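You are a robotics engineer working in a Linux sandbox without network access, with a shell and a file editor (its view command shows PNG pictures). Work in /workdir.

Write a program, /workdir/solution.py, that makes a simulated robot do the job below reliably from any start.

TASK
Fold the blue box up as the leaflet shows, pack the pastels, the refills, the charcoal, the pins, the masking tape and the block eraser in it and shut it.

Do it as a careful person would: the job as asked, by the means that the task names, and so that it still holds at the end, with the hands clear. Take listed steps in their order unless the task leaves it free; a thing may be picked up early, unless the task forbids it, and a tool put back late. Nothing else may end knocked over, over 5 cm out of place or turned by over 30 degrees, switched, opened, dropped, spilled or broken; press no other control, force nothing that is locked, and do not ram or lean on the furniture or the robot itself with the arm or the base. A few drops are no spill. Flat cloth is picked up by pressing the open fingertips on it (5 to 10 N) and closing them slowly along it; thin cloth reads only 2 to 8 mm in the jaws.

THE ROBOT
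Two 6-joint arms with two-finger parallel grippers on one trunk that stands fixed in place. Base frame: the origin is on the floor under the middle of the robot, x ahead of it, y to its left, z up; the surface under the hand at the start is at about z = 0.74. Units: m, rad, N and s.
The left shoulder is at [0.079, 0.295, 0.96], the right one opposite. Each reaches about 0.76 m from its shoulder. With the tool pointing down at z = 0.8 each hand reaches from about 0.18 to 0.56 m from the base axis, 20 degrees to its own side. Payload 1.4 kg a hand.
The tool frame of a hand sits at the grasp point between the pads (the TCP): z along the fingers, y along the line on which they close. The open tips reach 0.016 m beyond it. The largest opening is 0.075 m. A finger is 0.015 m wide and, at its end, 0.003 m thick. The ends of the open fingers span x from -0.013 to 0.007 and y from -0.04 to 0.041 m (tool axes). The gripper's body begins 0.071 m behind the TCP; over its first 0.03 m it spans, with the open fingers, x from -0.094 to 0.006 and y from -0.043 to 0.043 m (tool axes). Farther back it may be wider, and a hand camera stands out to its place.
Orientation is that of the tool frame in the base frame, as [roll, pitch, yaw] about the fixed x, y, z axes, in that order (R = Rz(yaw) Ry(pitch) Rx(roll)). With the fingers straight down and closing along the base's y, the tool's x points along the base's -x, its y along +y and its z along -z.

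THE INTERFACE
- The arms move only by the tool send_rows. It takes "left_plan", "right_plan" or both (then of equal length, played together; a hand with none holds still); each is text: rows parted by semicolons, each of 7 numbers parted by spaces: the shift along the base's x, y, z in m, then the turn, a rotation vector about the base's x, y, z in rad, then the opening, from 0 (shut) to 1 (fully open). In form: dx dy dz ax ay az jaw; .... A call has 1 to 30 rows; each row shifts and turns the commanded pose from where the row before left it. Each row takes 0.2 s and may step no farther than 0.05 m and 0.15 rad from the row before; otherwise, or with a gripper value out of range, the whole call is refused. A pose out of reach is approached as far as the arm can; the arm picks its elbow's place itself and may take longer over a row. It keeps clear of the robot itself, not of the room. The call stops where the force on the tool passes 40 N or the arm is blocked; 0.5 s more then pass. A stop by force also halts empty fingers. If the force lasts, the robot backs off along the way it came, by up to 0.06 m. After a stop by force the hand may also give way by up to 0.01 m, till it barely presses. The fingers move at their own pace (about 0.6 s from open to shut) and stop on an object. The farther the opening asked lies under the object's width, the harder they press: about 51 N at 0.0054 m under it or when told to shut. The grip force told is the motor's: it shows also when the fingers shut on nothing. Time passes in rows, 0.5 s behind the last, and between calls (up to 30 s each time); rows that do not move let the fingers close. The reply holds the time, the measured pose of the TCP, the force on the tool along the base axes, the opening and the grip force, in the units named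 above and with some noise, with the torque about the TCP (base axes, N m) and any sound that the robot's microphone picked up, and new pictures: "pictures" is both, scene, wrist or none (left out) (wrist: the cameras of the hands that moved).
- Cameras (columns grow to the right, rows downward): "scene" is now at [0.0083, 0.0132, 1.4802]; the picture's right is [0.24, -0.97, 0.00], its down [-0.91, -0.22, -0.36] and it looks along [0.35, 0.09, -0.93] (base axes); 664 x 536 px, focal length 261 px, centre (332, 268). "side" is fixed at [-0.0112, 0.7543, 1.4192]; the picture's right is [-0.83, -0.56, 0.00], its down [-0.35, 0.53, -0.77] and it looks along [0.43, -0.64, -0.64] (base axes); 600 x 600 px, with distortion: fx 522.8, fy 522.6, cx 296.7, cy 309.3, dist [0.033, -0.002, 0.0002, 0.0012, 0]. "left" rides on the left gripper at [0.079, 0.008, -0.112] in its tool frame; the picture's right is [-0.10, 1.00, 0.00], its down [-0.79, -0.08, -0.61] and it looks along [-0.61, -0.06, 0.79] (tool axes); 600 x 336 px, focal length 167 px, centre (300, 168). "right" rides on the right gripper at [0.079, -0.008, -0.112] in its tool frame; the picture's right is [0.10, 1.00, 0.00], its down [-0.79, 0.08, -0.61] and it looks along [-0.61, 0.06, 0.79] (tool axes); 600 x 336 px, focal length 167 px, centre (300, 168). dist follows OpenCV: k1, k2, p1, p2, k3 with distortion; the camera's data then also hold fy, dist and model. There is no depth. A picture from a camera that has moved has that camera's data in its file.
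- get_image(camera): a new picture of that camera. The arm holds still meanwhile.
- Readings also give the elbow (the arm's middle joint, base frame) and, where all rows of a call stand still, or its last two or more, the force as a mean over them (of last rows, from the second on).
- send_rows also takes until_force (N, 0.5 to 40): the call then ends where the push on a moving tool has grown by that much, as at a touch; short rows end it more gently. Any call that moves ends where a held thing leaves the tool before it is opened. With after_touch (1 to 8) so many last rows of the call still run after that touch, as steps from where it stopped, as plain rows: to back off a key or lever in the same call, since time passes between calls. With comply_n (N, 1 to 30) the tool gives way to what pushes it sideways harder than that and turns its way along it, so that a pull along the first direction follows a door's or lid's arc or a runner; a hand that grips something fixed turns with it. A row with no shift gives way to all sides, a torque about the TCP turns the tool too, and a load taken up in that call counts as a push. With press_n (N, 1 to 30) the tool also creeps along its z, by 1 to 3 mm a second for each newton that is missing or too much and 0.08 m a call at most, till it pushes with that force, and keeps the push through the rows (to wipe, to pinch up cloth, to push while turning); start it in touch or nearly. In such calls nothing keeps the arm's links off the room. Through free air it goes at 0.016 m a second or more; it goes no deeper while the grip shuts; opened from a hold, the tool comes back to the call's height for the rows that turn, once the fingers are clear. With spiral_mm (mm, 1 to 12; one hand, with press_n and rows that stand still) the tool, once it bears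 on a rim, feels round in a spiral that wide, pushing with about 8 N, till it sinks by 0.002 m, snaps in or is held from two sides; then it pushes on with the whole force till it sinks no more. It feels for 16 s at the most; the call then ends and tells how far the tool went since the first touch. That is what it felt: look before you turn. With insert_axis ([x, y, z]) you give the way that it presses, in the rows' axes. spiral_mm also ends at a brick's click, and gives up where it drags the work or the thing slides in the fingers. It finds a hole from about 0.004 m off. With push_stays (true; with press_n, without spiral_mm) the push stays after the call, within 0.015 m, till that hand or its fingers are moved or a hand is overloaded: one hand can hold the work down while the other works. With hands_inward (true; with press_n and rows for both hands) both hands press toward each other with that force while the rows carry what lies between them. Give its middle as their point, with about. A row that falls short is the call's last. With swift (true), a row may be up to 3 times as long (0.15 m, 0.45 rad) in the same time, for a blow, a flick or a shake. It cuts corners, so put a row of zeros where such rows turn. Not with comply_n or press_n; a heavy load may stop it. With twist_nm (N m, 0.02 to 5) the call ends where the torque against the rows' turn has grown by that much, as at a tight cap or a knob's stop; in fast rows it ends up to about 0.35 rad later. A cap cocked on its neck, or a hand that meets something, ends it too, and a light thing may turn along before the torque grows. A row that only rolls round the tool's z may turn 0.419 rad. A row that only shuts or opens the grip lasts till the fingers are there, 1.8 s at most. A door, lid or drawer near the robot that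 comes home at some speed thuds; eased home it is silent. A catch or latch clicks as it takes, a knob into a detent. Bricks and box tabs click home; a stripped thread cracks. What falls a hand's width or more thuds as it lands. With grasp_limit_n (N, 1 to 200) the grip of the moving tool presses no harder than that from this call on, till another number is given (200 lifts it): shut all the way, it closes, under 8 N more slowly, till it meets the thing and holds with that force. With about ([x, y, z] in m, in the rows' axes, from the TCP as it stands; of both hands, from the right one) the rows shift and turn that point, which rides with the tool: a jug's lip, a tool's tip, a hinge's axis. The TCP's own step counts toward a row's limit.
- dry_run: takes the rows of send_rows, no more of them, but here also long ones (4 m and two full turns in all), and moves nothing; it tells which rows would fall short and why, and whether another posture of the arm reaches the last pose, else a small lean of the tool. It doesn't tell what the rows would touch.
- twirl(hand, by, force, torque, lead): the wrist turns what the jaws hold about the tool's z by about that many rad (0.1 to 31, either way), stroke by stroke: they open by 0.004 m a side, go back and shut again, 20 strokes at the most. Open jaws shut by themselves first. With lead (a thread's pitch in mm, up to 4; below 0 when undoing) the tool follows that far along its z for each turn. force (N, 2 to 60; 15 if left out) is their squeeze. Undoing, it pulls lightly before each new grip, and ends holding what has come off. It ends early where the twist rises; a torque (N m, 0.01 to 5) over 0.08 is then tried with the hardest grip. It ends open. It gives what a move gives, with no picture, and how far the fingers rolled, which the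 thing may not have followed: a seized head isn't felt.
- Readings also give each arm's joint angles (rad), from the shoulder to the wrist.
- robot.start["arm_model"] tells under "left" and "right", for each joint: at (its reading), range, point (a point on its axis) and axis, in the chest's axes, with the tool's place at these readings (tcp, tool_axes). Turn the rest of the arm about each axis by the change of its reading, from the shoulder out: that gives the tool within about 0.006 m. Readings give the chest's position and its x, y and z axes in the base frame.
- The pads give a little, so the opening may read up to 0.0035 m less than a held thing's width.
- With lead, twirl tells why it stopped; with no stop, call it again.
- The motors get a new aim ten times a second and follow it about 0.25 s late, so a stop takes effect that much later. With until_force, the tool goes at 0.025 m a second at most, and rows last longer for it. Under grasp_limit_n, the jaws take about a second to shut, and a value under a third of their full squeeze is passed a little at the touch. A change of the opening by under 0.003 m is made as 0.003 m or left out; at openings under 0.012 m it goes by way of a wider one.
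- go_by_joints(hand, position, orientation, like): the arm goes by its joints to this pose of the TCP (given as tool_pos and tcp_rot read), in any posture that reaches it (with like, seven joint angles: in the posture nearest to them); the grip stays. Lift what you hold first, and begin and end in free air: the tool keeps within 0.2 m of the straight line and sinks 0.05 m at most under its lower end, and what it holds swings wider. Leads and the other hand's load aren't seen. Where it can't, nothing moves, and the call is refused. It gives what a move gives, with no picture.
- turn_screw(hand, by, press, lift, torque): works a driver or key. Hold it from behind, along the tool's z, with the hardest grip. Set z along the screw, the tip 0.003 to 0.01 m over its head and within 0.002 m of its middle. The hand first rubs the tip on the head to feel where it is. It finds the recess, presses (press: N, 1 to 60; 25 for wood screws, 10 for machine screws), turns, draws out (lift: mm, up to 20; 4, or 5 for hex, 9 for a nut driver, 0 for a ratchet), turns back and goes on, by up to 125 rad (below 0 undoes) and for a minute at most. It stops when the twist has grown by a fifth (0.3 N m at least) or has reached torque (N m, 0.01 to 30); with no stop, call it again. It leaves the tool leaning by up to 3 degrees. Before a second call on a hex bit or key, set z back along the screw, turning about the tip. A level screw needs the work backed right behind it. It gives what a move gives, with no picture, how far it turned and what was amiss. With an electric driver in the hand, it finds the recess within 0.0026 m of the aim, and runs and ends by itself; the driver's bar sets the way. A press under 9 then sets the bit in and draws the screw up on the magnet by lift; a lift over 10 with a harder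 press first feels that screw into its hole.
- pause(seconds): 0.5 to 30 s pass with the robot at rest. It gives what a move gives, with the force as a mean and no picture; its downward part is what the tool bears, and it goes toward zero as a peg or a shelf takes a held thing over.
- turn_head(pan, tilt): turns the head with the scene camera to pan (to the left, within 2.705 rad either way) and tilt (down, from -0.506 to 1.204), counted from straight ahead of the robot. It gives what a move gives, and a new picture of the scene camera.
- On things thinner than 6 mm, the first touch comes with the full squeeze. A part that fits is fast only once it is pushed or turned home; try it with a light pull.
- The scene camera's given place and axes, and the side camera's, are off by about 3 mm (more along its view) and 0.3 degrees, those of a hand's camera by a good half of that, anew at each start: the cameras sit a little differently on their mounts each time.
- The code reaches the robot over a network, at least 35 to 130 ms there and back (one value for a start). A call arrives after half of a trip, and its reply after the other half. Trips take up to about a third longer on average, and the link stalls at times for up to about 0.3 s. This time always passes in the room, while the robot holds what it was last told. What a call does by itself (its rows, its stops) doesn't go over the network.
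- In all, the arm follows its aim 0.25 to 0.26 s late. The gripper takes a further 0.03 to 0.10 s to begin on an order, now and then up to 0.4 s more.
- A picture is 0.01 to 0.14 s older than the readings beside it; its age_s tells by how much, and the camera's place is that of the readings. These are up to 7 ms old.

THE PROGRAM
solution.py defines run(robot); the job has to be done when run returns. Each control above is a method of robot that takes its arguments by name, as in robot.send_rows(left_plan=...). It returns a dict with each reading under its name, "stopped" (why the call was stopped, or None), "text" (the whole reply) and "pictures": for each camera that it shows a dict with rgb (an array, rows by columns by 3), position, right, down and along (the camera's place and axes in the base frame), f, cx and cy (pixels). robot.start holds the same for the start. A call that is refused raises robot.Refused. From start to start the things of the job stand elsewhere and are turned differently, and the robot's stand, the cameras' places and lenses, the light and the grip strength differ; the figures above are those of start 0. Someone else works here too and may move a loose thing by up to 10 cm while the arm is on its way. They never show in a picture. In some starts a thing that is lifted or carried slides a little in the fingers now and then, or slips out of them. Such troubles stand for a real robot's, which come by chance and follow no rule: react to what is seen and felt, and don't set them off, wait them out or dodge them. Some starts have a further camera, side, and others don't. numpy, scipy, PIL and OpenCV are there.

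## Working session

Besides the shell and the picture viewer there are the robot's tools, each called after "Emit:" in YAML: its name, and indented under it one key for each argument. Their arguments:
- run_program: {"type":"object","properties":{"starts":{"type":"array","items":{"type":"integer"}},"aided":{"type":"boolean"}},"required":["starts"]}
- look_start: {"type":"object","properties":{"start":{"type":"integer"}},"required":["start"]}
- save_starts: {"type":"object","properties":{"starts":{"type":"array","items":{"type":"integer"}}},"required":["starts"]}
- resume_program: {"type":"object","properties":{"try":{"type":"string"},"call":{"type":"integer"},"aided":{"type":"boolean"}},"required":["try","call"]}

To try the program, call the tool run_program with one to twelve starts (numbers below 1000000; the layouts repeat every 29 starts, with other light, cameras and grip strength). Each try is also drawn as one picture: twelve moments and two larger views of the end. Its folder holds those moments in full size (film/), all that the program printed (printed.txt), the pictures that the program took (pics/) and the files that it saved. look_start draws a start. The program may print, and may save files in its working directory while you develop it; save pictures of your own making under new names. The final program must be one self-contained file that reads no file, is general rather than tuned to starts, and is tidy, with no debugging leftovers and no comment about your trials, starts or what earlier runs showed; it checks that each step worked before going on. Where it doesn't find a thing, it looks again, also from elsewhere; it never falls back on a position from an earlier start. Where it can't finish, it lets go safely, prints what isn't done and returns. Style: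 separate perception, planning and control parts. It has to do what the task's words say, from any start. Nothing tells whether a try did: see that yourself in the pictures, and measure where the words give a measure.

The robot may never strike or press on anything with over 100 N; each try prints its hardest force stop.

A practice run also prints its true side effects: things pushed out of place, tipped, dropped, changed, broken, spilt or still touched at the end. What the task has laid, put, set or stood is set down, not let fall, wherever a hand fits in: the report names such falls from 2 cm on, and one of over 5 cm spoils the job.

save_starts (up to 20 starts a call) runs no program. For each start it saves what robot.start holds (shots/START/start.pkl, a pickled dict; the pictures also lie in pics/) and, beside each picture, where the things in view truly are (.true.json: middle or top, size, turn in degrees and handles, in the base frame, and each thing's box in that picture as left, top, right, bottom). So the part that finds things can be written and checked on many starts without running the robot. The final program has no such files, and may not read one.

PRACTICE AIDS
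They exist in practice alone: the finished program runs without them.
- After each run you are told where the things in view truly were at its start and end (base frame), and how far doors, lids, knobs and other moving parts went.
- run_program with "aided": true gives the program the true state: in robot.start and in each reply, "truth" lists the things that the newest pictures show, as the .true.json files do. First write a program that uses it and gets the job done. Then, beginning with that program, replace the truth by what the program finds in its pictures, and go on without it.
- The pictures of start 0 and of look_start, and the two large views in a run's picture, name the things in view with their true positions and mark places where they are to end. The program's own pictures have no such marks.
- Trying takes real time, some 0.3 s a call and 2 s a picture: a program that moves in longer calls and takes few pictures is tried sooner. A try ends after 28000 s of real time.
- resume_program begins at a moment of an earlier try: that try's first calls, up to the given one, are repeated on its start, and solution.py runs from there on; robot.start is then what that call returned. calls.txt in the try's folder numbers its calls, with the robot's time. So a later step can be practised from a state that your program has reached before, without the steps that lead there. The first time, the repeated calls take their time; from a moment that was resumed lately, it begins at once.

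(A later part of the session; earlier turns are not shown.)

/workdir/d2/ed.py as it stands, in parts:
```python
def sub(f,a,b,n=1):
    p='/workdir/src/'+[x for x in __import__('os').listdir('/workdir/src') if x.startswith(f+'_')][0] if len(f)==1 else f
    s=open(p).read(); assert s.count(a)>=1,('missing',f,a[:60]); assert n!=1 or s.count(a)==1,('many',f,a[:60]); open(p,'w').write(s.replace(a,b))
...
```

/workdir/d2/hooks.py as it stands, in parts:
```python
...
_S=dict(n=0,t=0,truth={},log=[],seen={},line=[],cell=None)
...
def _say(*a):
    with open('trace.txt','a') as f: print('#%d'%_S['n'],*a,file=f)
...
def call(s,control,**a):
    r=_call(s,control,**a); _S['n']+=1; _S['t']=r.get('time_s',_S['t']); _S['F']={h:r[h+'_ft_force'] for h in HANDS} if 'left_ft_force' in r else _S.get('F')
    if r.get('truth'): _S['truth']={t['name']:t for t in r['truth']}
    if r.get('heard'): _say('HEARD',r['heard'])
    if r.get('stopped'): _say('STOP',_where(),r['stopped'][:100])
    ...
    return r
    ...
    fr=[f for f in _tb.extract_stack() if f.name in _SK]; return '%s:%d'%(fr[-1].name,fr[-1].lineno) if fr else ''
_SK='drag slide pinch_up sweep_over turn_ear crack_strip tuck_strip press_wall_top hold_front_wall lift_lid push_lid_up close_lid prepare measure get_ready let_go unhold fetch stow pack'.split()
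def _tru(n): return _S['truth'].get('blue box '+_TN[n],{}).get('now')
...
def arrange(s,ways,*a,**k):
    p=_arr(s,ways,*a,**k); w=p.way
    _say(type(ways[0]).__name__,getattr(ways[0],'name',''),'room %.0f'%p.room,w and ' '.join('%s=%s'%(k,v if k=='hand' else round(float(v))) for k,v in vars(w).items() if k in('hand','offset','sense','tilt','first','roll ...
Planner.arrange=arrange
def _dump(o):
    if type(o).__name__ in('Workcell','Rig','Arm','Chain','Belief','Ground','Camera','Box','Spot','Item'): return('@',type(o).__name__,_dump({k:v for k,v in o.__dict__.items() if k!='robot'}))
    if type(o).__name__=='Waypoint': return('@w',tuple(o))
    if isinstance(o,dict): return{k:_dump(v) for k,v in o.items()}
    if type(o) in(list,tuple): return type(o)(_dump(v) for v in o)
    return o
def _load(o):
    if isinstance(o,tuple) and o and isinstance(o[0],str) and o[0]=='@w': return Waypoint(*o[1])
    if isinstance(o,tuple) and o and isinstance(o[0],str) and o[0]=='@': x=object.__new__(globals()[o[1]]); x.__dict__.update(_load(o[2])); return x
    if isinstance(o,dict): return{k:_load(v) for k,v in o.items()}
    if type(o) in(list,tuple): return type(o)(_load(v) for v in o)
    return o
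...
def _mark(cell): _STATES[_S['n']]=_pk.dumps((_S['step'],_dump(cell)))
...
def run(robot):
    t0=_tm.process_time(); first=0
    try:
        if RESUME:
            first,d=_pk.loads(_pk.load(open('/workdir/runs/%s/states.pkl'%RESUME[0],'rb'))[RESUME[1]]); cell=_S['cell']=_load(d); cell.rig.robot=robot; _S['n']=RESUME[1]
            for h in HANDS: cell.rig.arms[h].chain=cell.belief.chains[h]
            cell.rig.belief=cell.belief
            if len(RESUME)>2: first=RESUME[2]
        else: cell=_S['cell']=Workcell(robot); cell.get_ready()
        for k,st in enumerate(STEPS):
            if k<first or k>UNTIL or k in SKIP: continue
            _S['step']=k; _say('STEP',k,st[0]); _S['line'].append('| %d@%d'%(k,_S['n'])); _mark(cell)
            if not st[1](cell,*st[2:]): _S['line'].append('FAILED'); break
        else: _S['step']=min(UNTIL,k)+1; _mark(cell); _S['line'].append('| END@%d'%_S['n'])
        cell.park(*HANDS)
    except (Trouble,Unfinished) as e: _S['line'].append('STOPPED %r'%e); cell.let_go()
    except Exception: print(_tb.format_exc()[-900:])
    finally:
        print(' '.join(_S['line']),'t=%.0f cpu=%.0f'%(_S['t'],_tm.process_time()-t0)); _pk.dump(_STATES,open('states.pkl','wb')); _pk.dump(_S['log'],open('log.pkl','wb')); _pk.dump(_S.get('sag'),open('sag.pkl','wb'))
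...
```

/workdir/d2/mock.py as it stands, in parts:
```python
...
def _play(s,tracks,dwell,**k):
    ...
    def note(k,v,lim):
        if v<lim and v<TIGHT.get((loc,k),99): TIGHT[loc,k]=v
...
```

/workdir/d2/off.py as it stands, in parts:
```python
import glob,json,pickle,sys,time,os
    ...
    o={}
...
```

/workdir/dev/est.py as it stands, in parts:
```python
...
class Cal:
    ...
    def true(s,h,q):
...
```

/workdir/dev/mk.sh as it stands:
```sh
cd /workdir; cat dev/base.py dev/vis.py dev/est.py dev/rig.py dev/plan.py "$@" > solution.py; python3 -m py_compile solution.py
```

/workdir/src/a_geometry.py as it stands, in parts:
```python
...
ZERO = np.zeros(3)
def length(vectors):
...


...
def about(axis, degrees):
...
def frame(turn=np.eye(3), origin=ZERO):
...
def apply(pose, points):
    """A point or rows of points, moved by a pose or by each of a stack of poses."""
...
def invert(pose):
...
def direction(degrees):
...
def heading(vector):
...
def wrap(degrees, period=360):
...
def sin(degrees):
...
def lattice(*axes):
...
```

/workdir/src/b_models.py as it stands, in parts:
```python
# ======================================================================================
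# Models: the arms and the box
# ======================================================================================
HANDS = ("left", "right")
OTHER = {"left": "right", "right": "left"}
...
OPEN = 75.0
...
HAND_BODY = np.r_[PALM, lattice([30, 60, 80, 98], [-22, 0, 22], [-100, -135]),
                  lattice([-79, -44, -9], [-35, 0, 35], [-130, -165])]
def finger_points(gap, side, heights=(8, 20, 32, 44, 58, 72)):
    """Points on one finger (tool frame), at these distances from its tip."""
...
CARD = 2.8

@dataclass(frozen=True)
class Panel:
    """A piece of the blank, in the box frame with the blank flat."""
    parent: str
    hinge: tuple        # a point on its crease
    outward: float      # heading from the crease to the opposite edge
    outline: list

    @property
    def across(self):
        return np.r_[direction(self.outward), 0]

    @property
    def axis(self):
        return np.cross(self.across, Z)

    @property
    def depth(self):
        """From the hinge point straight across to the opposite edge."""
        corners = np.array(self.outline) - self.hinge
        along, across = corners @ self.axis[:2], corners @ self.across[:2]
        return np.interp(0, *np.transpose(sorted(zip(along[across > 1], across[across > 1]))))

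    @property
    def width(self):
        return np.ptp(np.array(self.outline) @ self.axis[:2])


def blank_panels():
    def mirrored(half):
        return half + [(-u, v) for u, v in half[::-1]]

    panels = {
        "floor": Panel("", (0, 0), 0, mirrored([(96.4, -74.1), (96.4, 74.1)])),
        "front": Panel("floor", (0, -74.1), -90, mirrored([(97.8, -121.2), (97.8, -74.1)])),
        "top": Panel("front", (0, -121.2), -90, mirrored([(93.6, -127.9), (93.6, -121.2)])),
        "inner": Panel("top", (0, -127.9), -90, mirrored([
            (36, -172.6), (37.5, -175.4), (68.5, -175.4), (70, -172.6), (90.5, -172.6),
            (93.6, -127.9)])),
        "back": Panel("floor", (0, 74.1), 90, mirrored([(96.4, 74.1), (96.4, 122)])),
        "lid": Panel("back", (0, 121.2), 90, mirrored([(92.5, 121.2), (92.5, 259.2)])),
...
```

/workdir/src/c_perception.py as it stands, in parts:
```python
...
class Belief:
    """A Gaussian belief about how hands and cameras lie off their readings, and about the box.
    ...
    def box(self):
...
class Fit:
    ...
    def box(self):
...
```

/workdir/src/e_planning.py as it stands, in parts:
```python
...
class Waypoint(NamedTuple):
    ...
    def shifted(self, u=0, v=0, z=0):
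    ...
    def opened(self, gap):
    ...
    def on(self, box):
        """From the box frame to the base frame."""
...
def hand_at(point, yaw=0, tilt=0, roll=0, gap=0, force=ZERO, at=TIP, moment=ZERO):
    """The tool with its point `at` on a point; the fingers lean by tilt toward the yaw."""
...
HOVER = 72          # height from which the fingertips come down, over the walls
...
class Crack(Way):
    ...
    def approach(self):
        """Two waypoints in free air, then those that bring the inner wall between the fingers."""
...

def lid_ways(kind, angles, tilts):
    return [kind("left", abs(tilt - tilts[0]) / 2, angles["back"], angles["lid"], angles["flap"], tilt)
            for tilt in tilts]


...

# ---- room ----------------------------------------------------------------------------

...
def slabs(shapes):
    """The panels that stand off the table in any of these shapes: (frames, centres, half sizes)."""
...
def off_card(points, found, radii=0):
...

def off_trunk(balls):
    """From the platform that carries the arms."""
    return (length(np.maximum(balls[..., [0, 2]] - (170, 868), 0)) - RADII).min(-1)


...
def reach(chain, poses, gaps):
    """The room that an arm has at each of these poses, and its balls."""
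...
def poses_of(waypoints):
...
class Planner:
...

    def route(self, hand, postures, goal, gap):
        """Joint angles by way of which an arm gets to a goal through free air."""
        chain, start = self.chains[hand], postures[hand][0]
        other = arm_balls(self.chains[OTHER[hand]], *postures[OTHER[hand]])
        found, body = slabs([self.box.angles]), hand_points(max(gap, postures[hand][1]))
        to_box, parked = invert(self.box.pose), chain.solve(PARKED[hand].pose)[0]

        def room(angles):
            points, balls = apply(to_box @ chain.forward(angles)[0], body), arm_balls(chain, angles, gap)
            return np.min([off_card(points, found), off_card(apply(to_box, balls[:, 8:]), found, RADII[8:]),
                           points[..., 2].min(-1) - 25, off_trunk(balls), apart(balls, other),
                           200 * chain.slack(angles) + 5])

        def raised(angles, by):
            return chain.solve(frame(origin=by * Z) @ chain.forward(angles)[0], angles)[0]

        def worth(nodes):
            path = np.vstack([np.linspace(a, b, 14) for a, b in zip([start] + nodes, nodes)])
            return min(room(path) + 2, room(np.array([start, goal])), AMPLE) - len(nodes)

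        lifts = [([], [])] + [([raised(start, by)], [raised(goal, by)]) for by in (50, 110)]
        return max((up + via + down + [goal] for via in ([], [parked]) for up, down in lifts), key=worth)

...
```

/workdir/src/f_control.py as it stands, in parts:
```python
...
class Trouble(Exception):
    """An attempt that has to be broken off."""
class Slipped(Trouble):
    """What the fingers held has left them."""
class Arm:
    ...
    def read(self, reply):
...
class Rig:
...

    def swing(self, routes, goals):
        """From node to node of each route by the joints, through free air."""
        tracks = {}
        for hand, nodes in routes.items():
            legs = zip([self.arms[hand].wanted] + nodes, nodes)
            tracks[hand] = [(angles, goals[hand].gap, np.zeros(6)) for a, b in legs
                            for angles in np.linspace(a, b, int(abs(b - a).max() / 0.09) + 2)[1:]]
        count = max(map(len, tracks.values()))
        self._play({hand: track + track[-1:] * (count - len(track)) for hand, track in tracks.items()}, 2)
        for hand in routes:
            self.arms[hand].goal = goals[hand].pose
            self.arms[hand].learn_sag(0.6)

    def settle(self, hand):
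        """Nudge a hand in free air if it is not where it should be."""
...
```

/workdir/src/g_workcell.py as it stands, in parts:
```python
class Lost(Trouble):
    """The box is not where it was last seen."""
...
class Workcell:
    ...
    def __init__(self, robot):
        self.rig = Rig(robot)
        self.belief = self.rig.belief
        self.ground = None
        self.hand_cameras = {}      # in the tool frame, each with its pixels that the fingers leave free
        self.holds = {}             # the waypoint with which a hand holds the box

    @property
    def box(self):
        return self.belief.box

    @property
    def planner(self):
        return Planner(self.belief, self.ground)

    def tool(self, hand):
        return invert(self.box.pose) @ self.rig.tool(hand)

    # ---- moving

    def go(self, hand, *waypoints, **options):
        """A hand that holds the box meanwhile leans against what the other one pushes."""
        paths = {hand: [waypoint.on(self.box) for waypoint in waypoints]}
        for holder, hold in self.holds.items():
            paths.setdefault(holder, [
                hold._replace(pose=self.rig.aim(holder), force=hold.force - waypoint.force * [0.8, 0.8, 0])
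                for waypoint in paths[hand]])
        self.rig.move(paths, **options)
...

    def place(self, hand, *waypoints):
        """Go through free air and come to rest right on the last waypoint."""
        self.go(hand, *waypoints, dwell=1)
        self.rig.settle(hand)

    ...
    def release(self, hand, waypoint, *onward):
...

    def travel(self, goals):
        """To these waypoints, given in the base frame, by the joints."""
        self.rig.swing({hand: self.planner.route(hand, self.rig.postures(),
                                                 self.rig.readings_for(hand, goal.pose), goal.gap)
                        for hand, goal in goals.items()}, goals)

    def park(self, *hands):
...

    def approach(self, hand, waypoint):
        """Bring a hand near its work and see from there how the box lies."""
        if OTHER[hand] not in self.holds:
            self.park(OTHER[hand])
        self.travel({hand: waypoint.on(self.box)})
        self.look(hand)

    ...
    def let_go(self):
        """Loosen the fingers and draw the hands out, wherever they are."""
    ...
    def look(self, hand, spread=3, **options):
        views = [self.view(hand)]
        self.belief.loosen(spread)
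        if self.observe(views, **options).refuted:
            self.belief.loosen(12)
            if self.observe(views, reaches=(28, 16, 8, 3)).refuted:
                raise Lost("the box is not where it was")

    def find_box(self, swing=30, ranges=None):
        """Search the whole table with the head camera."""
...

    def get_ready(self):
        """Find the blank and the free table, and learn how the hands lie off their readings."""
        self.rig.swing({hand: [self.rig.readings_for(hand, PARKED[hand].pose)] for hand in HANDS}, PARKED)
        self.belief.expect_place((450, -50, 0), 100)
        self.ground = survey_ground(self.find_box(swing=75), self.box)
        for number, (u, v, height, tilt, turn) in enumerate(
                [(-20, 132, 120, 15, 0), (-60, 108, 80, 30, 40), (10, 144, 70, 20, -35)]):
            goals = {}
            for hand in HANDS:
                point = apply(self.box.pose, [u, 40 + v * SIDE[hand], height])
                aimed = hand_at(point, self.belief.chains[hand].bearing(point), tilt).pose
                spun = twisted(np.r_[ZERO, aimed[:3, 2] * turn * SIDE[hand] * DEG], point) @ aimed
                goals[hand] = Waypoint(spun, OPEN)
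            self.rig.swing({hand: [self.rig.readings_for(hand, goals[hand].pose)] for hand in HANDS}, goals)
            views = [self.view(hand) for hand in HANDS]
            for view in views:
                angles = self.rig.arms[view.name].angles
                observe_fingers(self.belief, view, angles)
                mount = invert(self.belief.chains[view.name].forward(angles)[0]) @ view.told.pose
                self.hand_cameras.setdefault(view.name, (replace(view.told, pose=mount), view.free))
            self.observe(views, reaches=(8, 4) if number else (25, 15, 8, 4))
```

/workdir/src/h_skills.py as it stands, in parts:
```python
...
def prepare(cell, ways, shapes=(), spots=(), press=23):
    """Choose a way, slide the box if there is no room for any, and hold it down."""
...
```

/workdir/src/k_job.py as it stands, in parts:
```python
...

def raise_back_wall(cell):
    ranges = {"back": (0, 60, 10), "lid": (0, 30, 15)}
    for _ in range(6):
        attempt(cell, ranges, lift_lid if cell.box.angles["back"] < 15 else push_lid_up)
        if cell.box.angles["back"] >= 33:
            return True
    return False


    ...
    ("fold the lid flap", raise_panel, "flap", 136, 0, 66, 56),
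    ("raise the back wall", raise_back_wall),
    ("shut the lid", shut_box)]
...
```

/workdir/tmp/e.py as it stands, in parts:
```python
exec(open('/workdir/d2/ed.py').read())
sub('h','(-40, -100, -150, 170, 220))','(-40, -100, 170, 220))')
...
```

```bash
cd /workdir; cp -r src src_bak_080; cat > tmp/e1.py <<'E'
exec(open('/workdir/d2/ed.py').read())
sub('b','# Models: the arms and the box','# Models: the arms, the box and the things to pack')
open('/workdir/src/b_models.py','a').write('''
@dataclass(frozen=True)
class Item:
    """A thing to pack.  Its spot is the pose of the middle of its underside, x along its length."""
    name: str
    size: tuple         # length, width, height
    slot: tuple         # where it goes on the floor of the box, its length along u

    @property
    def round(self):
        return self.size[0] == self.size[1]

    @property
    def home(self):
        return frame(origin=(*self.slot, CARD))

    def corners(self):
        outline = (direction(np.arange(0, 360, 18)).T if self.round else lattice((1, -1), (1, -1)))
        return np.array([(*point, z) for point in outline * self.size[:2] / 2 for z in (0, self.size[2])])


# The slots leave room for the fingers, and along the walls for the lid's wings and flap.
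ITEMS = [
    Item("pastels", (72, 40, 17), (-46, 26)),
    Item("refills", (70, 20, 16), (42, -16)),
    Item("charcoal", (68, 28, 16), (-44, -27)),
    Item("pins", (40, 40, 17), (62, 25)),
    Item("masking tape", (41, 41, 18), (16, 35)),
    Item("block eraser", (52, 22, 16), (42, -43))]

''')
sub('e','''def lid_ways(kind, angles, tilts):''','''@dataclass
class Grasp(Way):
    """Takes an item from above.  Spare: by how much the fingers open wider than it."""
    item: Item
    spot: np.ndarray
    turn: float
    tilt: float
    roll: float
    spare: float
    MIDDLE = (-1.5, 0, 12)

    @property
    def width(self):
        return self.item.size[0 if self.turn % 180 else 1]

    def pose(self, spare):
        """A rolled hand goes lower, so that its upper finger gets hold as well."""
        gap = min(self.width + spare, OPEN)
        waypoint = hand_at(ZERO, self.turn, self.tilt, self.roll, gap, at=self.MIDDLE)
        tips = apply(waypoint.pose, np.r_[finger_points(gap, 1, [0]), finger_points(gap, -1, [0])])
        lift = np.clip(8 - self.width * abs(sin(self.roll)), 0, 4.5) - tips[:, 2].min()
        return waypoint._replace(pose=self.spot @ waypoint.shifted(z=lift).pose)

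    def above(self):
        return self.pose(OPEN).shifted(z=HOVER - 12)

    def keys(self):
        return [self.above(), self.pose(self.spare)]


@dataclass
class Stow(Way):
    """Sets a grasped item down in its slot; one that hangs askew pivots flat between the pads."""
    grasp: Grasp
    turn: float
    tilt: float

    def pose(self, height=0, spare=7):
        lying = replace(self.grasp, spot=self.grasp.item.home, turn=self.turn, tilt=self.tilt, roll=0)
        return lying.pose(spare).shifted(z=height)

    def keys(self):
        return [self.pose(HOVER), self.pose()]


def lid_ways(kind, angles, tilts):''')
sub('e','''def off_trunk(balls):''','''def off_things(waypoint, found):
    """How near the hand comes to any of these slabs."""
    fingers = [finger_points(waypoint.gap, side, range(0, 73, 4)) for side in (1, -1)]
    return off_card(apply(waypoint.pose, np.vstack([HAND_BODY] + fingers)), found)


def off_trunk(balls):''')
sub('e','''    def route(self, hand, postures, goal, gap):''','''    def stows(self, item, spots):
        """The ways to put an item in its slot, each with its best grasp.  Spots: of all, in the box frame."""
        found = slabs([self.box.angles]) + [
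            (invert(spot), other.size[2] / 2 * Z, np.array(other.size) / 2)
            for other, spot in spots.items() if other != item]
        turns = range(0, 360, 30 if item.round else 90 if item.size[0] < OPEN - 18 else 180)
        ways = []
        for hand in HANDS:
            grasps = self._grasps(hand, item, spots[item], turns, found)
            for turn, tilt in lattice(turns, (0, 10, 20, 30)):
                fitting = [(grasp.cost + (grasp.tilt - tilt) ** 2 / 80, k) for k, grasp in enumerate(grasps)
                           if (item.round or (grasp.turn - turn) % 180 == 0) and abs(grasp.tilt - tilt) <= 30]
                if fitting:
                    cost, best = min(fitting)
                    way = Stow(hand, cost, grasps[best], turn, tilt)
                    ways.append(replace(way, cost=cost + 3 * max(5 - off_things(way.pose(), found), 0)))
        return sorted(ways, key=lambda way: way.cost)[:30]

    def _grasps(self, hand, item, spot, turns, found):
        rolls = [0] if item.round else [0, *lattice((1, -1), (4, 8, 12, 15, 18, 21)).prod(1)]
        grasps = [Grasp(hand, abs(tilt) / 8 + abs(roll) / 2 + (22 - spare) / 3, item, spot, turn, tilt, roll, spare)
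                  for turn, tilt, roll, spare in lattice(turns, (-20, -10, 0, 10, 20, 28, 35), rolls, (22, 10))]
        poses, gaps = poses_of([key for grasp in grasps for key in grasp.keys()])
        rooms = reach(self.chains[hand], self.box.pose @ poses, gaps)[0].reshape(-1, 2).min(1)
        usable = []
        for grasp, room in zip(itertools.compress(grasps, rooms > 3), rooms[rooms > 3]):
            free = off_things(grasp.pose(grasp.spare), found)
            if free > 1.5:
                usable.append(replace(grasp, cost=grasp.cost + max(12 - room, 0) / 2 + 2 * max(7 - free, 0)))
        return usable

    def route(self, hand, postures, goal, gap):''')
sub('f','''    def swing(self, routes, goals):''','''    def swing(self, routes, goals, **options):''')
sub('f','''        self._play({hand: track + track[-1:] * (count - len(track)) for hand, track in tracks.items()}, 2)''','''        self._play({hand: track + track[-1:] * (count - len(track)) for hand, track in tracks.items()},
                   2, **options)''')
sub('g','''    def travel(self, goals):''','''    def travel(self, goals, **options):''')
sub('g','''for hand, goal in goals.items()}, goals)''','''for hand, goal in goals.items()}, goals, **options)''')
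sub('g','''    def approach(self, hand, waypoint):''','''    def approach(self, hand, waypoint, **options):''')
sub('g','''        self.travel({hand: waypoint.on(self.box)})
        self.look(hand)''','''        self.travel({hand: waypoint.on(self.box)}, **options)
        self.look(hand)''')
sub('g','''    def place(self, hand, *waypoints):''','''    def place(self, hand, *waypoints, **options):''')
sub('g','''        self.go(hand, *waypoints, dwell=1)
        self.rig.settle(hand)''','''        self.go(hand, *waypoints, dwell=1, **options)
        self.rig.settle(hand)''')
sub('g','''        self.holds = {}             # the waypoint with which a hand holds the box
''','''        self.holds = {}             # the waypoint with which a hand holds the box
        self.loose = {}             # where the items outside the box were last seen, in the base frame
        self.packed = {}            # and those inside, in the box frame
''')
sub('g','''    # ---- moving
''','''    @property
    def spots(self):
        return {**{item: invert(self.box.pose) @ spot for item, spot in self.loose.items()}, **self.packed}

    # ---- moving
''')
sub('g','''    def get_ready(self):''','''    def note(self, item, spot):
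        self.loose.pop(item, None)
        self.packed.pop(item, None)
        if spot is not None and is_inside(invert(self.box.pose) @ spot):
            self.packed[item] = invert(self.box.pose) @ spot
        elif spot is not None:
            self.loose[item] = spot

    def find_items(self, wanted):
        """Search the whole table with the head camera, till it shows the wanted item."""
        self.park(*HANDS)
        for pan in (0, 0.4, -0.4):
            self.rig.call("turn_head", pan=pan, tilt=1.1)
            view = self.view("scene")
            for item in ITEMS:
                if item == wanted or item not in self.packed:
                    self.note(item, locate_item(view, item, self.ground))
            if wanted in self.spots:
                return True
        return False

    def see_item(self, view, item):
        """Find an item near where it is expected."""
        self.note(item, locate_item(view, item, self.ground, self.box.pose @ self.spots[item]))
        if item not in self.spots:
            raise Trouble(f"no sign of the {item.name}")
        return self.spots[item]

    def get_ready(self):''')
sub('e','''# ---- room ---''','''def is_inside(spot):
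    return bool((abs(spot[:2, 3]) < (95, 70)).all())


def offset(item, spot, other):
    """By how much an item has shifted and turned between two spots."""
    turn = 0 if item.round else abs(wrap(heading(spot[:2, 0]) - heading(other[:2, 0]), 180))
    return length(spot[:2, 3] - other[:2, 3]), turn


def is_stowed(item, spot):
    shift, turn = offset(item, spot, item.home)
    return shift < 7 and turn < 10


# ---- room ---''')
open('/workdir/src/h_skills.py','a').write('''

def fetch(cell, item):
    """Take an item up, and tell how to stow it."""
    for _ in range(4):
        ways = cell.planner.stows(item, cell.spots)
        if not ways:
            raise Trouble(f"no hand gets at the {item.name}")
        way = prepare(cell, ways)
        hand, grasp = way.hand, replace(way.grasp, spot=cell.spots[item])
        cell.park(OTHER[hand])
        cell.travel({hand: grasp.above().on(cell.box)})
        seen = cell.see_item(cell.view(hand), item)
        shift, turn = offset(item, seen, grasp.spot)
        if shift < 15 and turn < 15:
            break
    else:
        raise Trouble(f"no clear view of the {item.name}")
    grasp = replace(grasp, spot=seen)
    cell.place(hand, grasp.pose(grasp.spare).shifted(z=HOVER - 20), grasp.pose(grasp.spare).shifted(z=20))
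    cell.go(hand, grasp.pose(grasp.spare), grasp.pose(4), step=8)
    held = grasp.pose(4).opened(0)
    cell.go(hand, held, sudden=True, dwell=5, grasp_limit_n=15)
    if abs(cell.rig.arms[hand].gap - grasp.width) > 6:
        raise Trouble(f"the fingers have no proper hold of the {item.name}")
    cell.go(hand, held.shifted(z=HOVER), step=18, carrying=True)
    return way


def stow(cell, item):
    way = fetch(cell, item)
    hand = way.hand
    cell.approach(hand, way.pose(HOVER).opened(0), carrying=True)
    cell.place(hand, way.pose(HOVER - 15).opened(0), way.pose(24).opened(0), step=18, carrying=True)
    if cell.rig.arms[hand].gap < way.grasp.width - 6:
        raise Slipped(f"the fingers have lost the {item.name}")
    cell.go(hand, way.pose().opened(0), step=6, dwell=2)
    cell.release(hand, way.pose())
    cell.go(hand, way.pose(25), way.pose(HOVER - 12), way.pose(HOVER, OPEN), step=18, dwell=2)
    cell.note(item, cell.box.pose @ item.home)
    cell.see_item(cell.look(hand), item)
''')
sub('g','''                raise Lost("the box is not where it was")
''','''                raise Lost("the box is not where it was")
        return views[0]
''')
sub('k','''def raise_back_wall(cell):''','''def pack(cell, item):
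    for _ in range(6):
        if item not in cell.packed and not cell.find_items(item):
            return False
        try:
            stow(cell, item)
            if item in cell.packed and is_stowed(item, cell.packed[item]):
                return True
        except Trouble as trouble:
            cell.let_go()
            cell.note(item, None)
            if isinstance(trouble, Lost):
                cell.find_box()
    return item in cell.packed


def raise_back_wall(cell):''')
sub('k','''    ("raise the back wall", raise_back_wall),''','''    *((f"pack the {item.name}", pack, item) for item in ITEMS),
    ("raise the back wall", raise_back_wall),''')
open('/workdir/src/d_items.py','w').write('''
# ---- the items -----------------------------------------------------------------------

def locate_item(view, item, ground, guess=None):
    return None

''')
E
python3 tmp/e1.py; cat d2/mk.sh; cat d2/ed.py; tail -5 src/b_models.py; sed -n 75,219p src/h_skills.py | grep -n "^def "
```

```text
# mk.sh ["python settings"] : development build;  mk.sh final : the program itself
cd /workdir; python3 - "$1" <<'P'
import glob,sys
s='\n\n\n'.join(open(f).read().strip('\n') for f in sorted(glob.glob('src/[a-z]_*.py')))+'\n'
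if sys.argv[1]!='final': s+=open('d2/hooks.py').read()+sys.argv[1]+'\n'
open('solution.py','w').write(s); compile(s,'solution.py','exec')
P
def sub(f,a,b,n=1):
    p='/workdir/src/'+[x for x in __import__('os').listdir('/workdir/src') if x.startswith(f+'_')][0] if len(f)==1 else f
    s=open(p).read(); assert s.count(a)>=1,('missing',f,a[:60]); assert n!=1 or s.count(a)==1,('many',f,a[:60]); open(p,'w').write(s.replace(a,b))
def between(f,a,b,new):
    p='/workdir/src/'+[x for x in __import__('os').listdir('/workdir/src') if x.startswith(f+'_')][0] if len(f)==1 else f
    s=open(p).read(); i=s.index(a); j=s.index(b,i+1) if b else len(s); open(p,'w').write(s[:i]+new+s[j:])
    Item("charcoal", (68, 28, 16), (-44, -27)),
    Item("pins", (40, 40, 17), (62, 25)),
    Item("masking tape", (41, 41, 18), (16, 35)),
    Item("block eraser", (52, 22, 16), (42, -43))]

17:def turn_ear(cell, name, peak):
35:def strip_angles(cell):
39:def crack_strip(cell):
69:def tuck_strip(cell):
87:def press_wall_top(cell, offset):
95:def hold_front_wall(cell, way, moment=0):
103:def lift_lid(cell):
115:def push_lid_up(cell):
125:def close_lid(cell):
```

```bash
cd /workdir; python3 - <<'E'
s=open('/workdir/d2/hooks.py').read()
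s=s.replace("'Box','Spot','Item'): return","'Box'): return")
s=s.replace("    if type(o).__name__=='Waypoint': return('@w',tuple(o))\n    if isinstance(o,dict): return{k:_dump(v)","    if type(o).__name__=='Waypoint': return('@w',tuple(o))\n    if isinstance(o,dict): return{('@i'+k.name if isinstance(k,Item) else k):_dump(v)")
s=s.replace("    if isinstance(o,dict): return{k:_load(v) for k,v in o.items()}","    if isinstance(o,dict): return{({'@i'+i.name:i for i in ITEMS}.get(k,k)):_load(v) for k,v in o.items()}")
s=s.replace("            cell.rig.belief=cell.belief\n","            cell.rig.belief=cell.belief; cell.__dict__.setdefault('loose',{}); cell.__dict__.setdefault('packed',{})\n")
s=s.replace("fetch stow pack'","fetch stow pack find_items'")
s=s.replace("if k in('hand','offset','sense','tilt','first','roll','peak')),","if k in('hand','offset','sense','tilt','first','roll','peak','turn','cost')),w and hasattr(w,'grasp') and 'grasp %.0f t%.0f r%.0f s%.0f'%(w.grasp.turn,w.grasp.tilt,w.grasp.roll,w.grasp.spare) or '',")
s+='''
AID_ITEMS=False
def _spot(name):
    t=_S['truth'].get(name)
    return None if not t else frame(about(Z,t['yaw']),np.array(t['centre'])*1e3-t['size'][2]*500*Z)
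_li=locate_item
def locate_item(view,item,*a,**k):
    got=_li(view,item,*a,**k); true=_spot(item.name); cell=_S['cell']; t=_S['truth'].get(item.name) or {}
    view.rec.setdefault('items',[]).append((item.name,[x for x in a if isinstance(x,np.ndarray)],got)); view.rec['box']=cell.belief.mean[Belief.BOX].copy()
    if view.name!='scene' or item not in cell.loose or got is None or length(got[:2,3]-cell.loose[item][:2,3])>8:
        r=invert(cell.box.pose)@got if got is not None else None
        _say('  item',view.name[0],item.name,'none' if got is None else '%.0f,%.0f,%.0f y%.0f'%(*got[:3,3],heading(got[:2,0]))+(' in %.0f,%.0f y%.0f'%(*r[:2,3],wrap(heading(r[:2,0]),180)) if is_inside(r) else ''),'' if true is None else 'true %.0f,%.0f,%.0f y%.0f t%.0f'%(*true[:3,3],t['yaw'],t.get('tilt',0)))
    return true if AID_ITEMS else got
_stow=stow
def stow(cell,item):
    _mark(cell); n0=_S['n']
    try: _stow(cell,item)
    except Trouble as e: _say('TROUBLE',type(e).__name__,str(e)[:80]); _S['line'].append('[%s %s]'%(type(e).__name__,str(e)[:60])); raise
    s=cell.packed.get(item); o='out' if s is None else '%+.0f%+.0f y%.0f'%(*(s[:2,3]-item.slot),offset(item,s,item.home)[1])
    _say('=> @%d'%n0,'stow',item.name,o); _S['line'].append(item.name[:3]+':'+o)
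'''
open('/workdir/d2/hooks.py','w').write(s)
E
bash d2/mk.sh "AID=True; AID_ITEMS=True; UNTIL=16; SKIP=range(11); WATCH=()" && python3 -c "import solution" && echo ok; sed -n 1,80p d2/mock.py
```

```text
ok
# mock.py [first-last step] starts... : planning with ideal arms and no vision
exec(open('/workdir/d2/off.py').read())
import traceback
Arm.PLAY=np.zeros(6); Arm.STIFFNESS=Arm.STIFFNESS*1e9
V=os.environ.get('V'); LOG=[]; TIGHT={}
def _play(s,tracks,dwell,**k):
    s.n=getattr(s,'n',0)+1; cell=CELL[0]
    fr=[f for f in traceback.extract_stack() if 'skills' in f.filename or 'job' in f.filename]; loc='%s:%d'%(fr[-1].name,fr[-1].lineno) if fr else 'lib'
    Q={h:np.array([p[0] for p in tracks[h]]) if h in tracks else s.arms[h].angles[None] for h in HANDS}
    G={h:np.array([p[1] for p in tracks[h]],float) if h in tracks else np.array([s.arms[h].gap],float) for h in HANDS}
    B={h:arm_balls(s.belief.chains[h],Q[h],G[h]) for h in HANDS}; s.t=getattr(s,'t',0)+0.6+0.2*(max(map(len,Q.values()))+dwell)
    def note(k,v,lim):
        if v<lim and v<TIGHT.get((loc,k),99): TIGHT[loc,k]=v
    note('arms',apart(B['left'],B['right']).min(),12)
    for h in tracks:
        ch=s.belief.chains[h]; note('body',off_trunk(B[h]).min(),6); note('joint',100*ch.slack(Q[h]).min(),3)
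        if 'close_lid' not in loc: P=apply(invert(cell.box.pose)@ch.forward(Q[h])[0],HAND_BODY); note('hull',min(off_card(P,slabs([cell.box.angles])).min(),P[...,2].min()-5),5)
        a=s.arms[h]; a.angles=a.wanted=a.expected=a.aimed=a.commanded=Q[h][-1]; a.opening=G[h][-1]; a.gap=max(G[h][-1],9); a.wrench=tracks[h][-1][2]
        if 'pinch' in loc and G[h][-1]==0: a.gap=46
Rig._play=_play
Workcell.look=lambda s,*a,**k:None
def measure(s,ranges):
    L=s.planner.lookouts(ranges,s.hand_cameras); _,h,w=L[0]; s.park(OTHER[h]); s.travel({h:w})
    if V: print('   lookout',[(round(float(x[0]),1),x[1][0]) for x in L])
    if 'inner' in ranges and len(ranges)==1: s.belief.expect_angles({'inner':21},1)
    for n in ranges:
        if n in SIDES or 'wing' in n:
            if s.box.angles[n]>50: s.belief.expect_angles({n:86},1)
Workcell.measure=measure
def mock_ground(n,box):
    v,b=start_view(n); g=survey_ground(v,box); m=np.ones(g.distance.shape,np.uint8); T=truth(n)
    for k,t in T.items():
        if k.endswith('pad'):
            P=lattice((-.5,.5),(-.5,.5))[[0,1,3,2]]*t['size'][:2]@about(Z,t['yaw'])[:2,:2].T*1e3+np.array(t['centre'][:2])*1e3
            cv2.fillPoly(m,[np.rint((P-(MAP_X[0],MAP_Y[0]))/4)[:,::-1].astype(np.int32)],0)
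    for k,items in(('felt',('pastels','charcoal','masking tape')),('cork',('refills','pins','block eraser'))):
        if k+' pad' not in T:
            C=np.array([T[i]['centre'][:2] for i in items if i in T])*1e3; y=T[next(i for i in items if i in T)]['yaw']
            if len(C)==3:
                e=np.linalg.svd(C-C.mean(0))[2]; P=lattice((-130,130),(-58,58))[[0,1,3,2]]@e+C.mean(0)
                cv2.fillPoly(m,[np.rint((P-(MAP_X[0],MAP_Y[0]))/4)[:,::-1].astype(np.int32)],0)
            else: print('no',k,'pad',n)
    g.distance=signed_distance(1-m); return g
_arr=Planner.arrange
def arrange(s,ways,*a,**k):
    t0=time.time(); p=_arr(s,ways,*a,**k); w=p.way
    d=type(ways[0]).__name__[:5]+' '+''.join(x[0] for x in getattr(ways[0],'name','').split())
    if p.grip: LOG.append('%s>%.0f,%.0f,%.0f'%(d,p.box.x,p.box.y,p.box.yaw))
    elif p.room<10: LOG.append('%s!%.0f'%(d,p.room))
    if V: print(d,'room %.0f score %.0f'%(p.room,p.score),w and {k:v for k,v in vars(w).items() if k in('hand','offset','sense','tilt','first')},p.hold and apply(p.hold.pose,TIP_CORNER).round(),'%.1fs'%(time.time()-t0))
    return p
Planner.arrange=arrange
def attempt(cell,ranges,skill,*a):
    skill(cell,*a); cell.unhold()
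    if skill is tuck_strip: cell.belief.expect_angles(dict(zip(STRIP,(89.5,80,99))),1); cell.rig.clicks=2
    cell.measure(ranges); return True
Workcell.touch=lambda s,h,w:s.go(h,w)
_shut=Workcell.shut
def shut(s,h,w,f): _shut(s,h,w,f); n=traceback.extract_stack()[-2].name; return dict(pinch_up=46,crack_strip=3).get(n,9)
Workcell.shut=shut
Crack.bend=staticmethod(lambda t:30)
class Fake: pass
CELL=[0]; exec(os.environ.get('X',''))
for n in map(int,sys.argv[1:]):
    t0=time.time(); LOG.clear(); TIGHT.clear(); r=Fake(); r.start=start(n); c=CELL[0]=Workcell(r); t=truth(n)['blue box']
    c.belief.expect_place((t['centre'][0]*1e3,t['centre'][1]*1e3,t['yaw']),1); c.ground=mock_ground(n,c.box); b0=c.box
    for h in HANDS:
        v,b=start_view(n,h); c.hand_cameras[h]=(replace(v.told,pose=invert(b.chains[h].forward(c.rig.arms[h].angles)[0])@v.told.pose),v.free)
    try:
        c.rig.swing({h:[c.rig.readings_for(h,PARKED[h].pose)] for h in HANDS},PARKED)
        for st in STEPS:
            if not st[1](c,*st[2:]): LOG.append('FALSE '+st[0]); break
    except Trouble as e: LOG.append('TROUBLE %s %s'%(st[0],e))
    print(n,'(%.0f,%.0f,%.0f)'%(b0.x,b0.y,b0.yaw),'; '.join(LOG),'|',' '.join('%s %s %.0f'%(*k,v) for k,v in TIGHT.items()),'| %d calls %.0fs cpu %.0f'%(c.rig.n,c.rig.t,time.time()-t0),flush=True)
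```

Emit:
run_program:
  starts: [14,15,27,5]
  aided: true

```text
start 14: the program ran to its end; ended at 393 s after 234 calls; force stops 0; side effects: none; picture: runs/081_start14/film.png
truly, at the start (base frame, m): blue box middle [0.481, 0.011, 0.741], turned 3.0 degrees; pastels middle [0.65, 0.409, 0.753], turned 94.0 degrees; blue box inside top [0.481, 0.013, 0.743], turned 3.0 degrees; refills middle [0.379, -0.25, 0.753], turned -91.0 degrees; charcoal middle [0.565, 0.409, 0.753], turned 84.0 degrees; pins middle [0.464, -0.258, 0.753], turned -101.0 degrees; masking tape middle [0.48, 0.41, 0.754], turned 93.0 degrees; block eraser middle [0.549, -0.266, 0.753], turned -92.0 degrees; blue box left front ear middle [0.367, -0.096, 0.741], turned to -0.0 degrees (shut 90.0, open 0.0); blue box left side middle [0.361, 0.004, 0.741], turned to 0.0 degrees (shut 90.0, open 0.0); blue box wall top middle [0.488, -0.114, 0.741], turned to -0.0 degrees (shut 90.0, open 0.0); blue box front wall middle [0.487, -0.087, 0.741], turned to -0.0 degrees (shut 90.0, open 0.0); blue box inner wall middle [0.49, -0.14, 0.741], turned to 0.0 degrees (shut 90.0, open 0.0); cork pad middle [0.464, -0.258, 0.742], turned -95.0 degrees; blue box left back ear middle [0.356, 0.101, 0.741], turned to 0.0 degrees (shut 90.0, open 0.0); blue box back wall middle [0.476, 0.108, 0.741], turned to -0.0 degrees (shut 90.0, open 0.0)
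truly, at the end (base frame, m): blue box middle [0.407, 0.001, 0.741], turned 0.0 degrees; pastels middle [0.36, 0.025, 0.751], turned -180.0 degrees; blue box inside top [0.407, 0.002, 0.743], turned 0.0 degrees; refills middle [0.445, -0.013, 0.751], turned 2.0 degrees; charcoal middle [0.361, -0.028, 0.751], turned 0.0 degrees; pins middle [0.468, 0.026, 0.751], turned 150.0 degrees; masking tape middle [0.416, 0.035, 0.76], turned 33.0 degrees; block eraser middle [0.45, -0.041, 0.751], turned -4.0 degrees; blue box lid flap middle [0.405, 0.279, 0.742], turned to 0.2 degrees (shut 90.0, open 0.0); blue box left lid wing middle [0.295, 0.193, 0.742], turned to 0.3 degrees (shut 90.0, open 0.0); cork pad middle [0.464, -0.258, 0.742], turned -96.0 degrees; blue box lid middle [0.405, 0.191, 0.742], turned to 0.0 degrees (shut 90.0, open 0.0); felt pad middle [0.567, 0.41, 0.742], turned 90.0 degrees; blue box inner wall middle [0.408, -0.15, 0.742], turned to -0.0 degrees (shut 90.0, open 0.0); blue box left front ear middle [0.287, -0.1, 0.742], turned to 0.1 degrees (shut 90.0, open 0.0); blue box left back ear middle [0.286, 0.097, 0.742], turned to 0.0 degrees (shut 90.0, open 0.0)
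truly, parts that move: blue box left front ear turns from 90 (shut) to 0 (open) degrees: -0 at the start, -0 to 0.1 on the way, 0.1 at the end; blue box left side turns from 90 (shut) to 0 (open) degrees: 0 at the start, 0 to 0.1 on the way, 0.1 at the end; blue box wall top turns from 90 (shut) to 0 (open) degrees: -0 at the start, -0 to 0.3 on the way, 0.3 at the end; blue box front wall turns from 90 (shut) to 0 (open) degrees: -0 at the start, -0 to -0 on the way, 0 at the end; blue box inner wall turns from 90 (shut) to 0 (open) degrees: 0 at the start, 0 to 0 on the way, -0 at the end; blue box left back ear turns from 90 (shut) to 0 (open) degrees: 0 at the start, 0 to 0 on the way, 0 at the end; blue box back wall turns from 90 (shut) to 0 (open) degrees: -0 at the start, -0 to -0 on the way, 0 at the end; blue box lid flap turns from 90 (shut) to 0 (open) degrees: 0 at the start, 0 to 0.2 on the way, 0.2 at the end
| 11@12 pas:+5-4 y0 | 12@31 ref:+7-4 y0 ref:-1-4 y1 | 13@62 cha:+10-3 y0 cha:+3-5 y1 | 14@95 pin:+6-1 y0 | 15@124 mas:+12-3 y0 mas:+1-3 y0 | 16@156 blo:+8-8 y1 blo:+9+2 y1 [Trouble the fingers have no proper hold of the block eraser] blo:+8+0 y2 [Trouble the fingers have no proper hold of the block eraser] blo:+9-3 y5 | END@233 t=393 cpu=12

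start 15: the program ran to its end; ended at 280 s after 164 calls; force stops 0; side effects: none; picture: runs/081_start15/film.png
truly, at the start (base frame, m): blue box middle [0.461, -0.035, 0.741], turned 5.0 degrees; pastels middle [0.296, 0.383, 0.753], turned -89.0 degrees; blue box inside top [0.461, -0.033, 0.743], turned 5.0 degrees; refills middle [0.513, -0.319, 0.753], turned -76.0 degrees; charcoal middle [0.381, 0.378, 0.753], turned -99.0 degrees; pins middle [0.597, -0.304, 0.753], turned -86.0 degrees; masking tape middle [0.466, 0.373, 0.754], turned -90.0 degrees; block eraser middle [0.681, -0.289, 0.753], turned -77.0 degrees; blue box left lid wing middle [0.334, 0.147, 0.741], turned to 0.0 degrees (shut 90.0, open 0.0); blue box left back ear middle [0.333, 0.051, 0.741], turned to 0.0 degrees (shut 90.0, open 0.0); blue box lid middle [0.443, 0.155, 0.741], turned to 0.0 degrees (shut 90.0, open 0.0); blue box back wall middle [0.452, 0.063, 0.741], turned to -0.0 degrees (shut 90.0, open 0.0); blue box lid flap middle [0.435, 0.242, 0.741], turned to 0.0 degrees (shut 90.0, open 0.0); blue box left side middle [0.342, -0.046, 0.741], turned to 0.0 degrees (shut 90.0, open 0.0); handset back shell middle [0.553, -0.64, 0.75], turned -90.0 degrees; square button middle [0.58, -0.485, 0.748], turned -90.0 degrees
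truly, at the end (base frame, m): blue box middle [0.461, -0.035, 0.741], turned 5.0 degrees; pastels middle [0.411, -0.013, 0.751], turned 6.0 degrees; blue box inside top [0.461, -0.033, 0.743], turned 5.0 degrees; refills middle [0.501, -0.046, 0.751], turned 6.0 degrees; charcoal middle [0.421, -0.064, 0.751], turned 6.0 degrees; pins middle [0.518, -0.003, 0.751], turned 95.0 degrees; masking tape middle [0.475, 0.002, 0.752], turned 6.0 degrees; block eraser middle [0.506, -0.074, 0.751], turned 7.0 degrees; felt pad middle [0.381, 0.378, 0.742], turned -93.0 degrees; blue box lid flap middle [0.435, 0.242, 0.741], turned to -0.0 degrees (shut 90.0, open 0.0); blue box left lid wing middle [0.334, 0.147, 0.742], turned to 0.0 degrees (shut 90.0, open 0.0); blue box left front ear middle [0.351, -0.146, 0.742], turned to 0.0 degrees (shut 90.0, open 0.0); rocker button middle [0.58, -0.43, 0.748], turned -90.0 degrees; square button middle [0.58, -0.485, 0.748], turned -90.0 degrees; blue box lid middle [0.443, 0.155, 0.742], turned to -0.0 degrees (shut 90.0, open 0.0); handset back shell middle [0.553, -0.64, 0.75], turned -90.0 degrees
truly, parts that move: blue box left lid wing turns from 90 (shut) to 0 (open) degrees: 0 at the start, 0 to 0 on the way, 0 at the end; blue box left back ear turns from 90 (shut) to 0 (open) degrees: 0 at the start, 0 to 0 on the way, 0 at the end; blue box lid turns from 90 (shut) to 0 (open) degrees: 0 at the start, 0 to 0 on the way, -0 at the end; blue box back wall turns from 90 (shut) to 0 (open) degrees: -0 at the start, -0 to -0 on the way, 0 at the end; blue box lid flap turns from 90 (shut) to 0 (open) degrees: 0 at the start, 0 to 0 on the way, -0 at the end; blue box left side turns from 90 (shut) to 0 (open) degrees: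 0 at the start, 0 to 0 on the way, 0 at the end; blue box left front ear turns from 90 (shut) to 0 (open) degrees: -0 at the start, -0 to -0 on the way, 0 at the end; blue box front wall turns from 90 (shut) to 0 (open) degrees: -0 at the start, -0 to -0 on the way, 0 at the end
| 11@12 pas:-1-2 y0 | 12@30 ref:-4-3 y0 | 13@46 [Trouble the fingers have no proper hold of the charcoal] cha:-6-4 y1 cha:+0-2 y0 | 14@87 pin:-4-7 y0 pin:-4-2 y0 | 15@118 mas:-8-4 y0 mas:-1-3 y0 | 16@147 blo:-2-4 y1 | END@163 t=280 cpu=7

start 27: the program ran to its end; ended at 186 s after 113 calls; force stops 0; side effects: none; picture: runs/081_start27/film.png
truly, at the start (base frame, m): blue box middle [0.437, 0.067, 0.741], turned -6.0 degrees; pastels middle [0.503, 0.459, 0.753], turned -117.0 degrees; blue box inside top [0.437, 0.069, 0.743], turned -6.0 degrees; refills middle [0.351, -0.376, 0.753], turned -4.0 degrees; charcoal middle [0.576, 0.414, 0.753], turned -127.0 degrees; pins middle [0.362, -0.291, 0.753], turned -14.0 degrees; masking tape middle [0.648, 0.37, 0.754], turned -118.0 degrees; block eraser middle [0.374, -0.207, 0.753], turned -5.0 degrees; blue box left front ear middle [0.306, -0.019, 0.741], turned to -0.0 degrees (shut 90.0, open 0.0); blue box inner wall middle [0.42, -0.083, 0.741], turned to 0.0 degrees (shut 90.0, open 0.0); blue box wall top middle [0.423, -0.057, 0.741], turned to -0.0 degrees (shut 90.0, open 0.0); blue box front wall middle [0.426, -0.03, 0.741], turned to -0.0 degrees (shut 90.0, open 0.0); blue box left side middle [0.317, 0.08, 0.741], turned to 0.0 degrees (shut 90.0, open 0.0); cork pad middle [0.362, -0.291, 0.742], turned -8.0 degrees; blue box right front ear middle [0.545, -0.046, 0.741], turned to -0.0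 degrees (shut 90.0, open 0.0); blue box left back ear middle [0.328, 0.177, 0.741], turned to 0.0 degrees (shut 90.0, open 0.0)
truly, at the end (base frame, m): blue box middle [0.437, 0.067, 0.741], turned -6.0 degrees; pastels middle [0.396, 0.099, 0.751], turned 174.0 degrees; blue box inside top [0.437, 0.069, 0.743], turned -6.0 degrees; refills middle [0.48, 0.047, 0.751], turned -6.0 degrees; charcoal middle [0.39, 0.045, 0.751], turned 173.0 degrees; pins middle [0.503, 0.087, 0.751], turned 54.0 degrees; masking tape middle [0.458, 0.099, 0.752], turned -96.0 degrees; block eraser middle [0.473, 0.02, 0.751], turned -6.0 degrees; cork pad middle [0.362, -0.291, 0.742], turned -8.0 degrees; blue box left lid wing middle [0.349, 0.271, 0.741], turned to 0.0 degrees (shut 90.0, open 0.0); blue box lid flap middle [0.467, 0.344, 0.741], turned to -0.0 degrees (shut 90.0, open 0.0); blue box left back ear middle [0.328, 0.177, 0.741], turned to 0.0 degrees (shut 90.0, open 0.0); blue box lid middle [0.458, 0.256, 0.741], turned to -0.0 degrees (shut 90.0, open 0.0); felt pad middle [0.576, 0.414, 0.742], turned -121.0 degrees; handset back shell middle [0.553, -0.59, 0.75], turned -90.0 degrees; square button middle [0.58, -0.435, 0.748], turned -90.0 degrees
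truly, parts that move: blue box left front ear turns from 90 (shut) to 0 (open) degrees: -0 at the start, -0 to -0 on the way, 0 at the end; blue box inner wall turns from 90 (shut) to 0 (open) degrees: 0 at the start, 0 to 0 on the way, -0 at the end; blue box wall top turns from 90 (shut) to 0 (open) degrees: -0 at the start, -0 to -0 on the way, -0 at the end; blue box front wall turns from 90 (shut) to 0 (open) degrees: -0 at the start, -0 to -0 on the way, 0 at the end; blue box left side turns from 90 (shut) to 0 (open) degrees: 0 at the start, 0 to 0 on the way, 0 at the end; blue box right front ear turns from 90 (shut) to 0 (open) degrees: -0 at the start, -0 to -0 on the way, 0 at the end; blue box left back ear turns from 90 (shut) to 0 (open) degrees: 0 at the start, 0 to 0 on the way, 0 at the end; blue box left lid wing turns from 90 (shut) to 0 (open) degrees: 0 at the start, 0 to 0 on the way, 0 at the end
| 11@12 pas:+2+2 y0 | 12@29 ref:+3+1 y0 | 13@47 cha:-0+1 y1 | 14@63 pin:+1+1 y0 | 15@79 mas:+1-0 y0 | 16@95 blo:-2+1 y0 | END@112 t=186 cpu=6

start 5: the program ran to its end; ended at 219 s after 130 calls; force stops 0; side effects: none; picture: runs/081_start5/film.png
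truly, at the start (base frame, m): blue box middle [0.441, -0.107, 0.741], turned 6.0 degrees; pastels middle [0.598, 0.316, 0.753], turned 93.0 degrees; blue box inside top [0.441, -0.105, 0.743], turned 6.0 degrees; refills middle [0.484, -0.518, 0.753], turned 32.0 degrees; charcoal middle [0.513, 0.318, 0.753], turned 83.0 degrees; pins middle [0.444, -0.443, 0.753], turned 22.0 degrees; masking tape middle [0.428, 0.32, 0.754], turned 92.0 degrees; block eraser middle [0.404, -0.368, 0.753], turned 31.0 degrees; cork pad middle [0.444, -0.443, 0.742], turned 28.0 degrees; felt pad middle [0.513, 0.318, 0.742], turned 89.0 degrees; square button middle [0.58, -0.585, 0.748], turned -90.0 degrees; rocker button middle [0.58, -0.53, 0.748], turned -90.0 degrees; blue box lid flap middle [0.413, 0.17, 0.741], turned to 0.0 degrees (shut 90.0, open 0.0); handset back shell middle [0.553, -0.74, 0.75], turned -90.0 degrees; big round button middle [0.63, -0.585, 0.748], turned -90.0 degrees; square button middle [0.63, -0.53, 0.748], turned -90.0 degrees
truly, at the end (base frame, m): blue box middle [0.39, -0.085, 0.741], turned 3.0 degrees; pastels middle [0.348, -0.063, 0.751], turned 3.0 degrees; blue box inside top [0.39, -0.084, 0.743], turned 3.0 degrees; refills middle [0.437, -0.101, 0.751], turned 1.0 degrees; charcoal middle [0.349, -0.114, 0.751], turned 3.0 degrees; pins middle [0.452, -0.056, 0.751], turned 34.0 degrees; masking tape middle [0.407, -0.046, 0.752], turned 33.0 degrees; block eraser middle [0.435, -0.127, 0.751], turned 3.0 degrees; cork pad middle [0.444, -0.443, 0.742], turned 28.0 degrees; blue box inner wall middle [0.397, -0.236, 0.742], turned to 0.0 degrees (shut 90.0, open 0.0); blue box left front ear middle [0.275, -0.191, 0.742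], turned to 0.1 degrees (shut 90.0, open 0.0); blue box wall top middle [0.396, -0.21, 0.742], turned to 0.1 degrees (shut 90.0, open 0.0); blue box lid flap middle [0.376, 0.193, 0.742], turned to 0.1 degrees (shut 90.0, open 0.0); felt pad middle [0.513, 0.318, 0.742], turned 89.0 degrees; blue box front wall middle [0.395, -0.183, 0.742], turned to 0.0 degrees (shut 90.0, open 0.0); rocker button middle [0.58, -0.53, 0.748], turned -90.0 degrees
truly, parts that move: blue box lid flap turns from 90 (shut) to 0 (open) degrees: 0 at the start, 0 to 0.1 on the way, 0.1 at the end; blue box left front ear turns from 90 (shut) to 0 (open) degrees: -0 at the start, -0 to 0.1 on the way, 0.1 at the end; blue box inner wall turns from 90 (shut) to 0 (open) degrees: 0 at the start, 0 to 0 on the way, 0 at the end; blue box wall top turns from 90 (shut) to 0 (open) degrees: -0 at the start, -0 to 0.1 on the way, 0.1 at the end; blue box front wall turns from 90 (shut) to 0 (open) degrees: -0 at the start, -0 to -0 on the way, 0 at the end; blue box lid turns from 90 (shut) to 0 (open) degrees: 0 at the start, 0 to 0 on the way, -0 at the end; blue box left lid wing turns from 90 (shut) to 0 (open) degrees: 0 at the start, 0 to 0.2 on the way, 0.2 at the end; blue box back wall turns from 90 (shut) to 0 (open) degrees: -0 at the start, -0 to -0 on the way, 0 at the end
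| 11@12 pas:+5+0 y0 | 12@30 ref:+2-4 y1 | 13@48 cha:+5-0 y0 | 14@79 pin:+2-1 y0 | 15@96 mas:+5+2 y0 | 16@112 blo:+1-2 y0 | END@129 t=219 cpu=6
```

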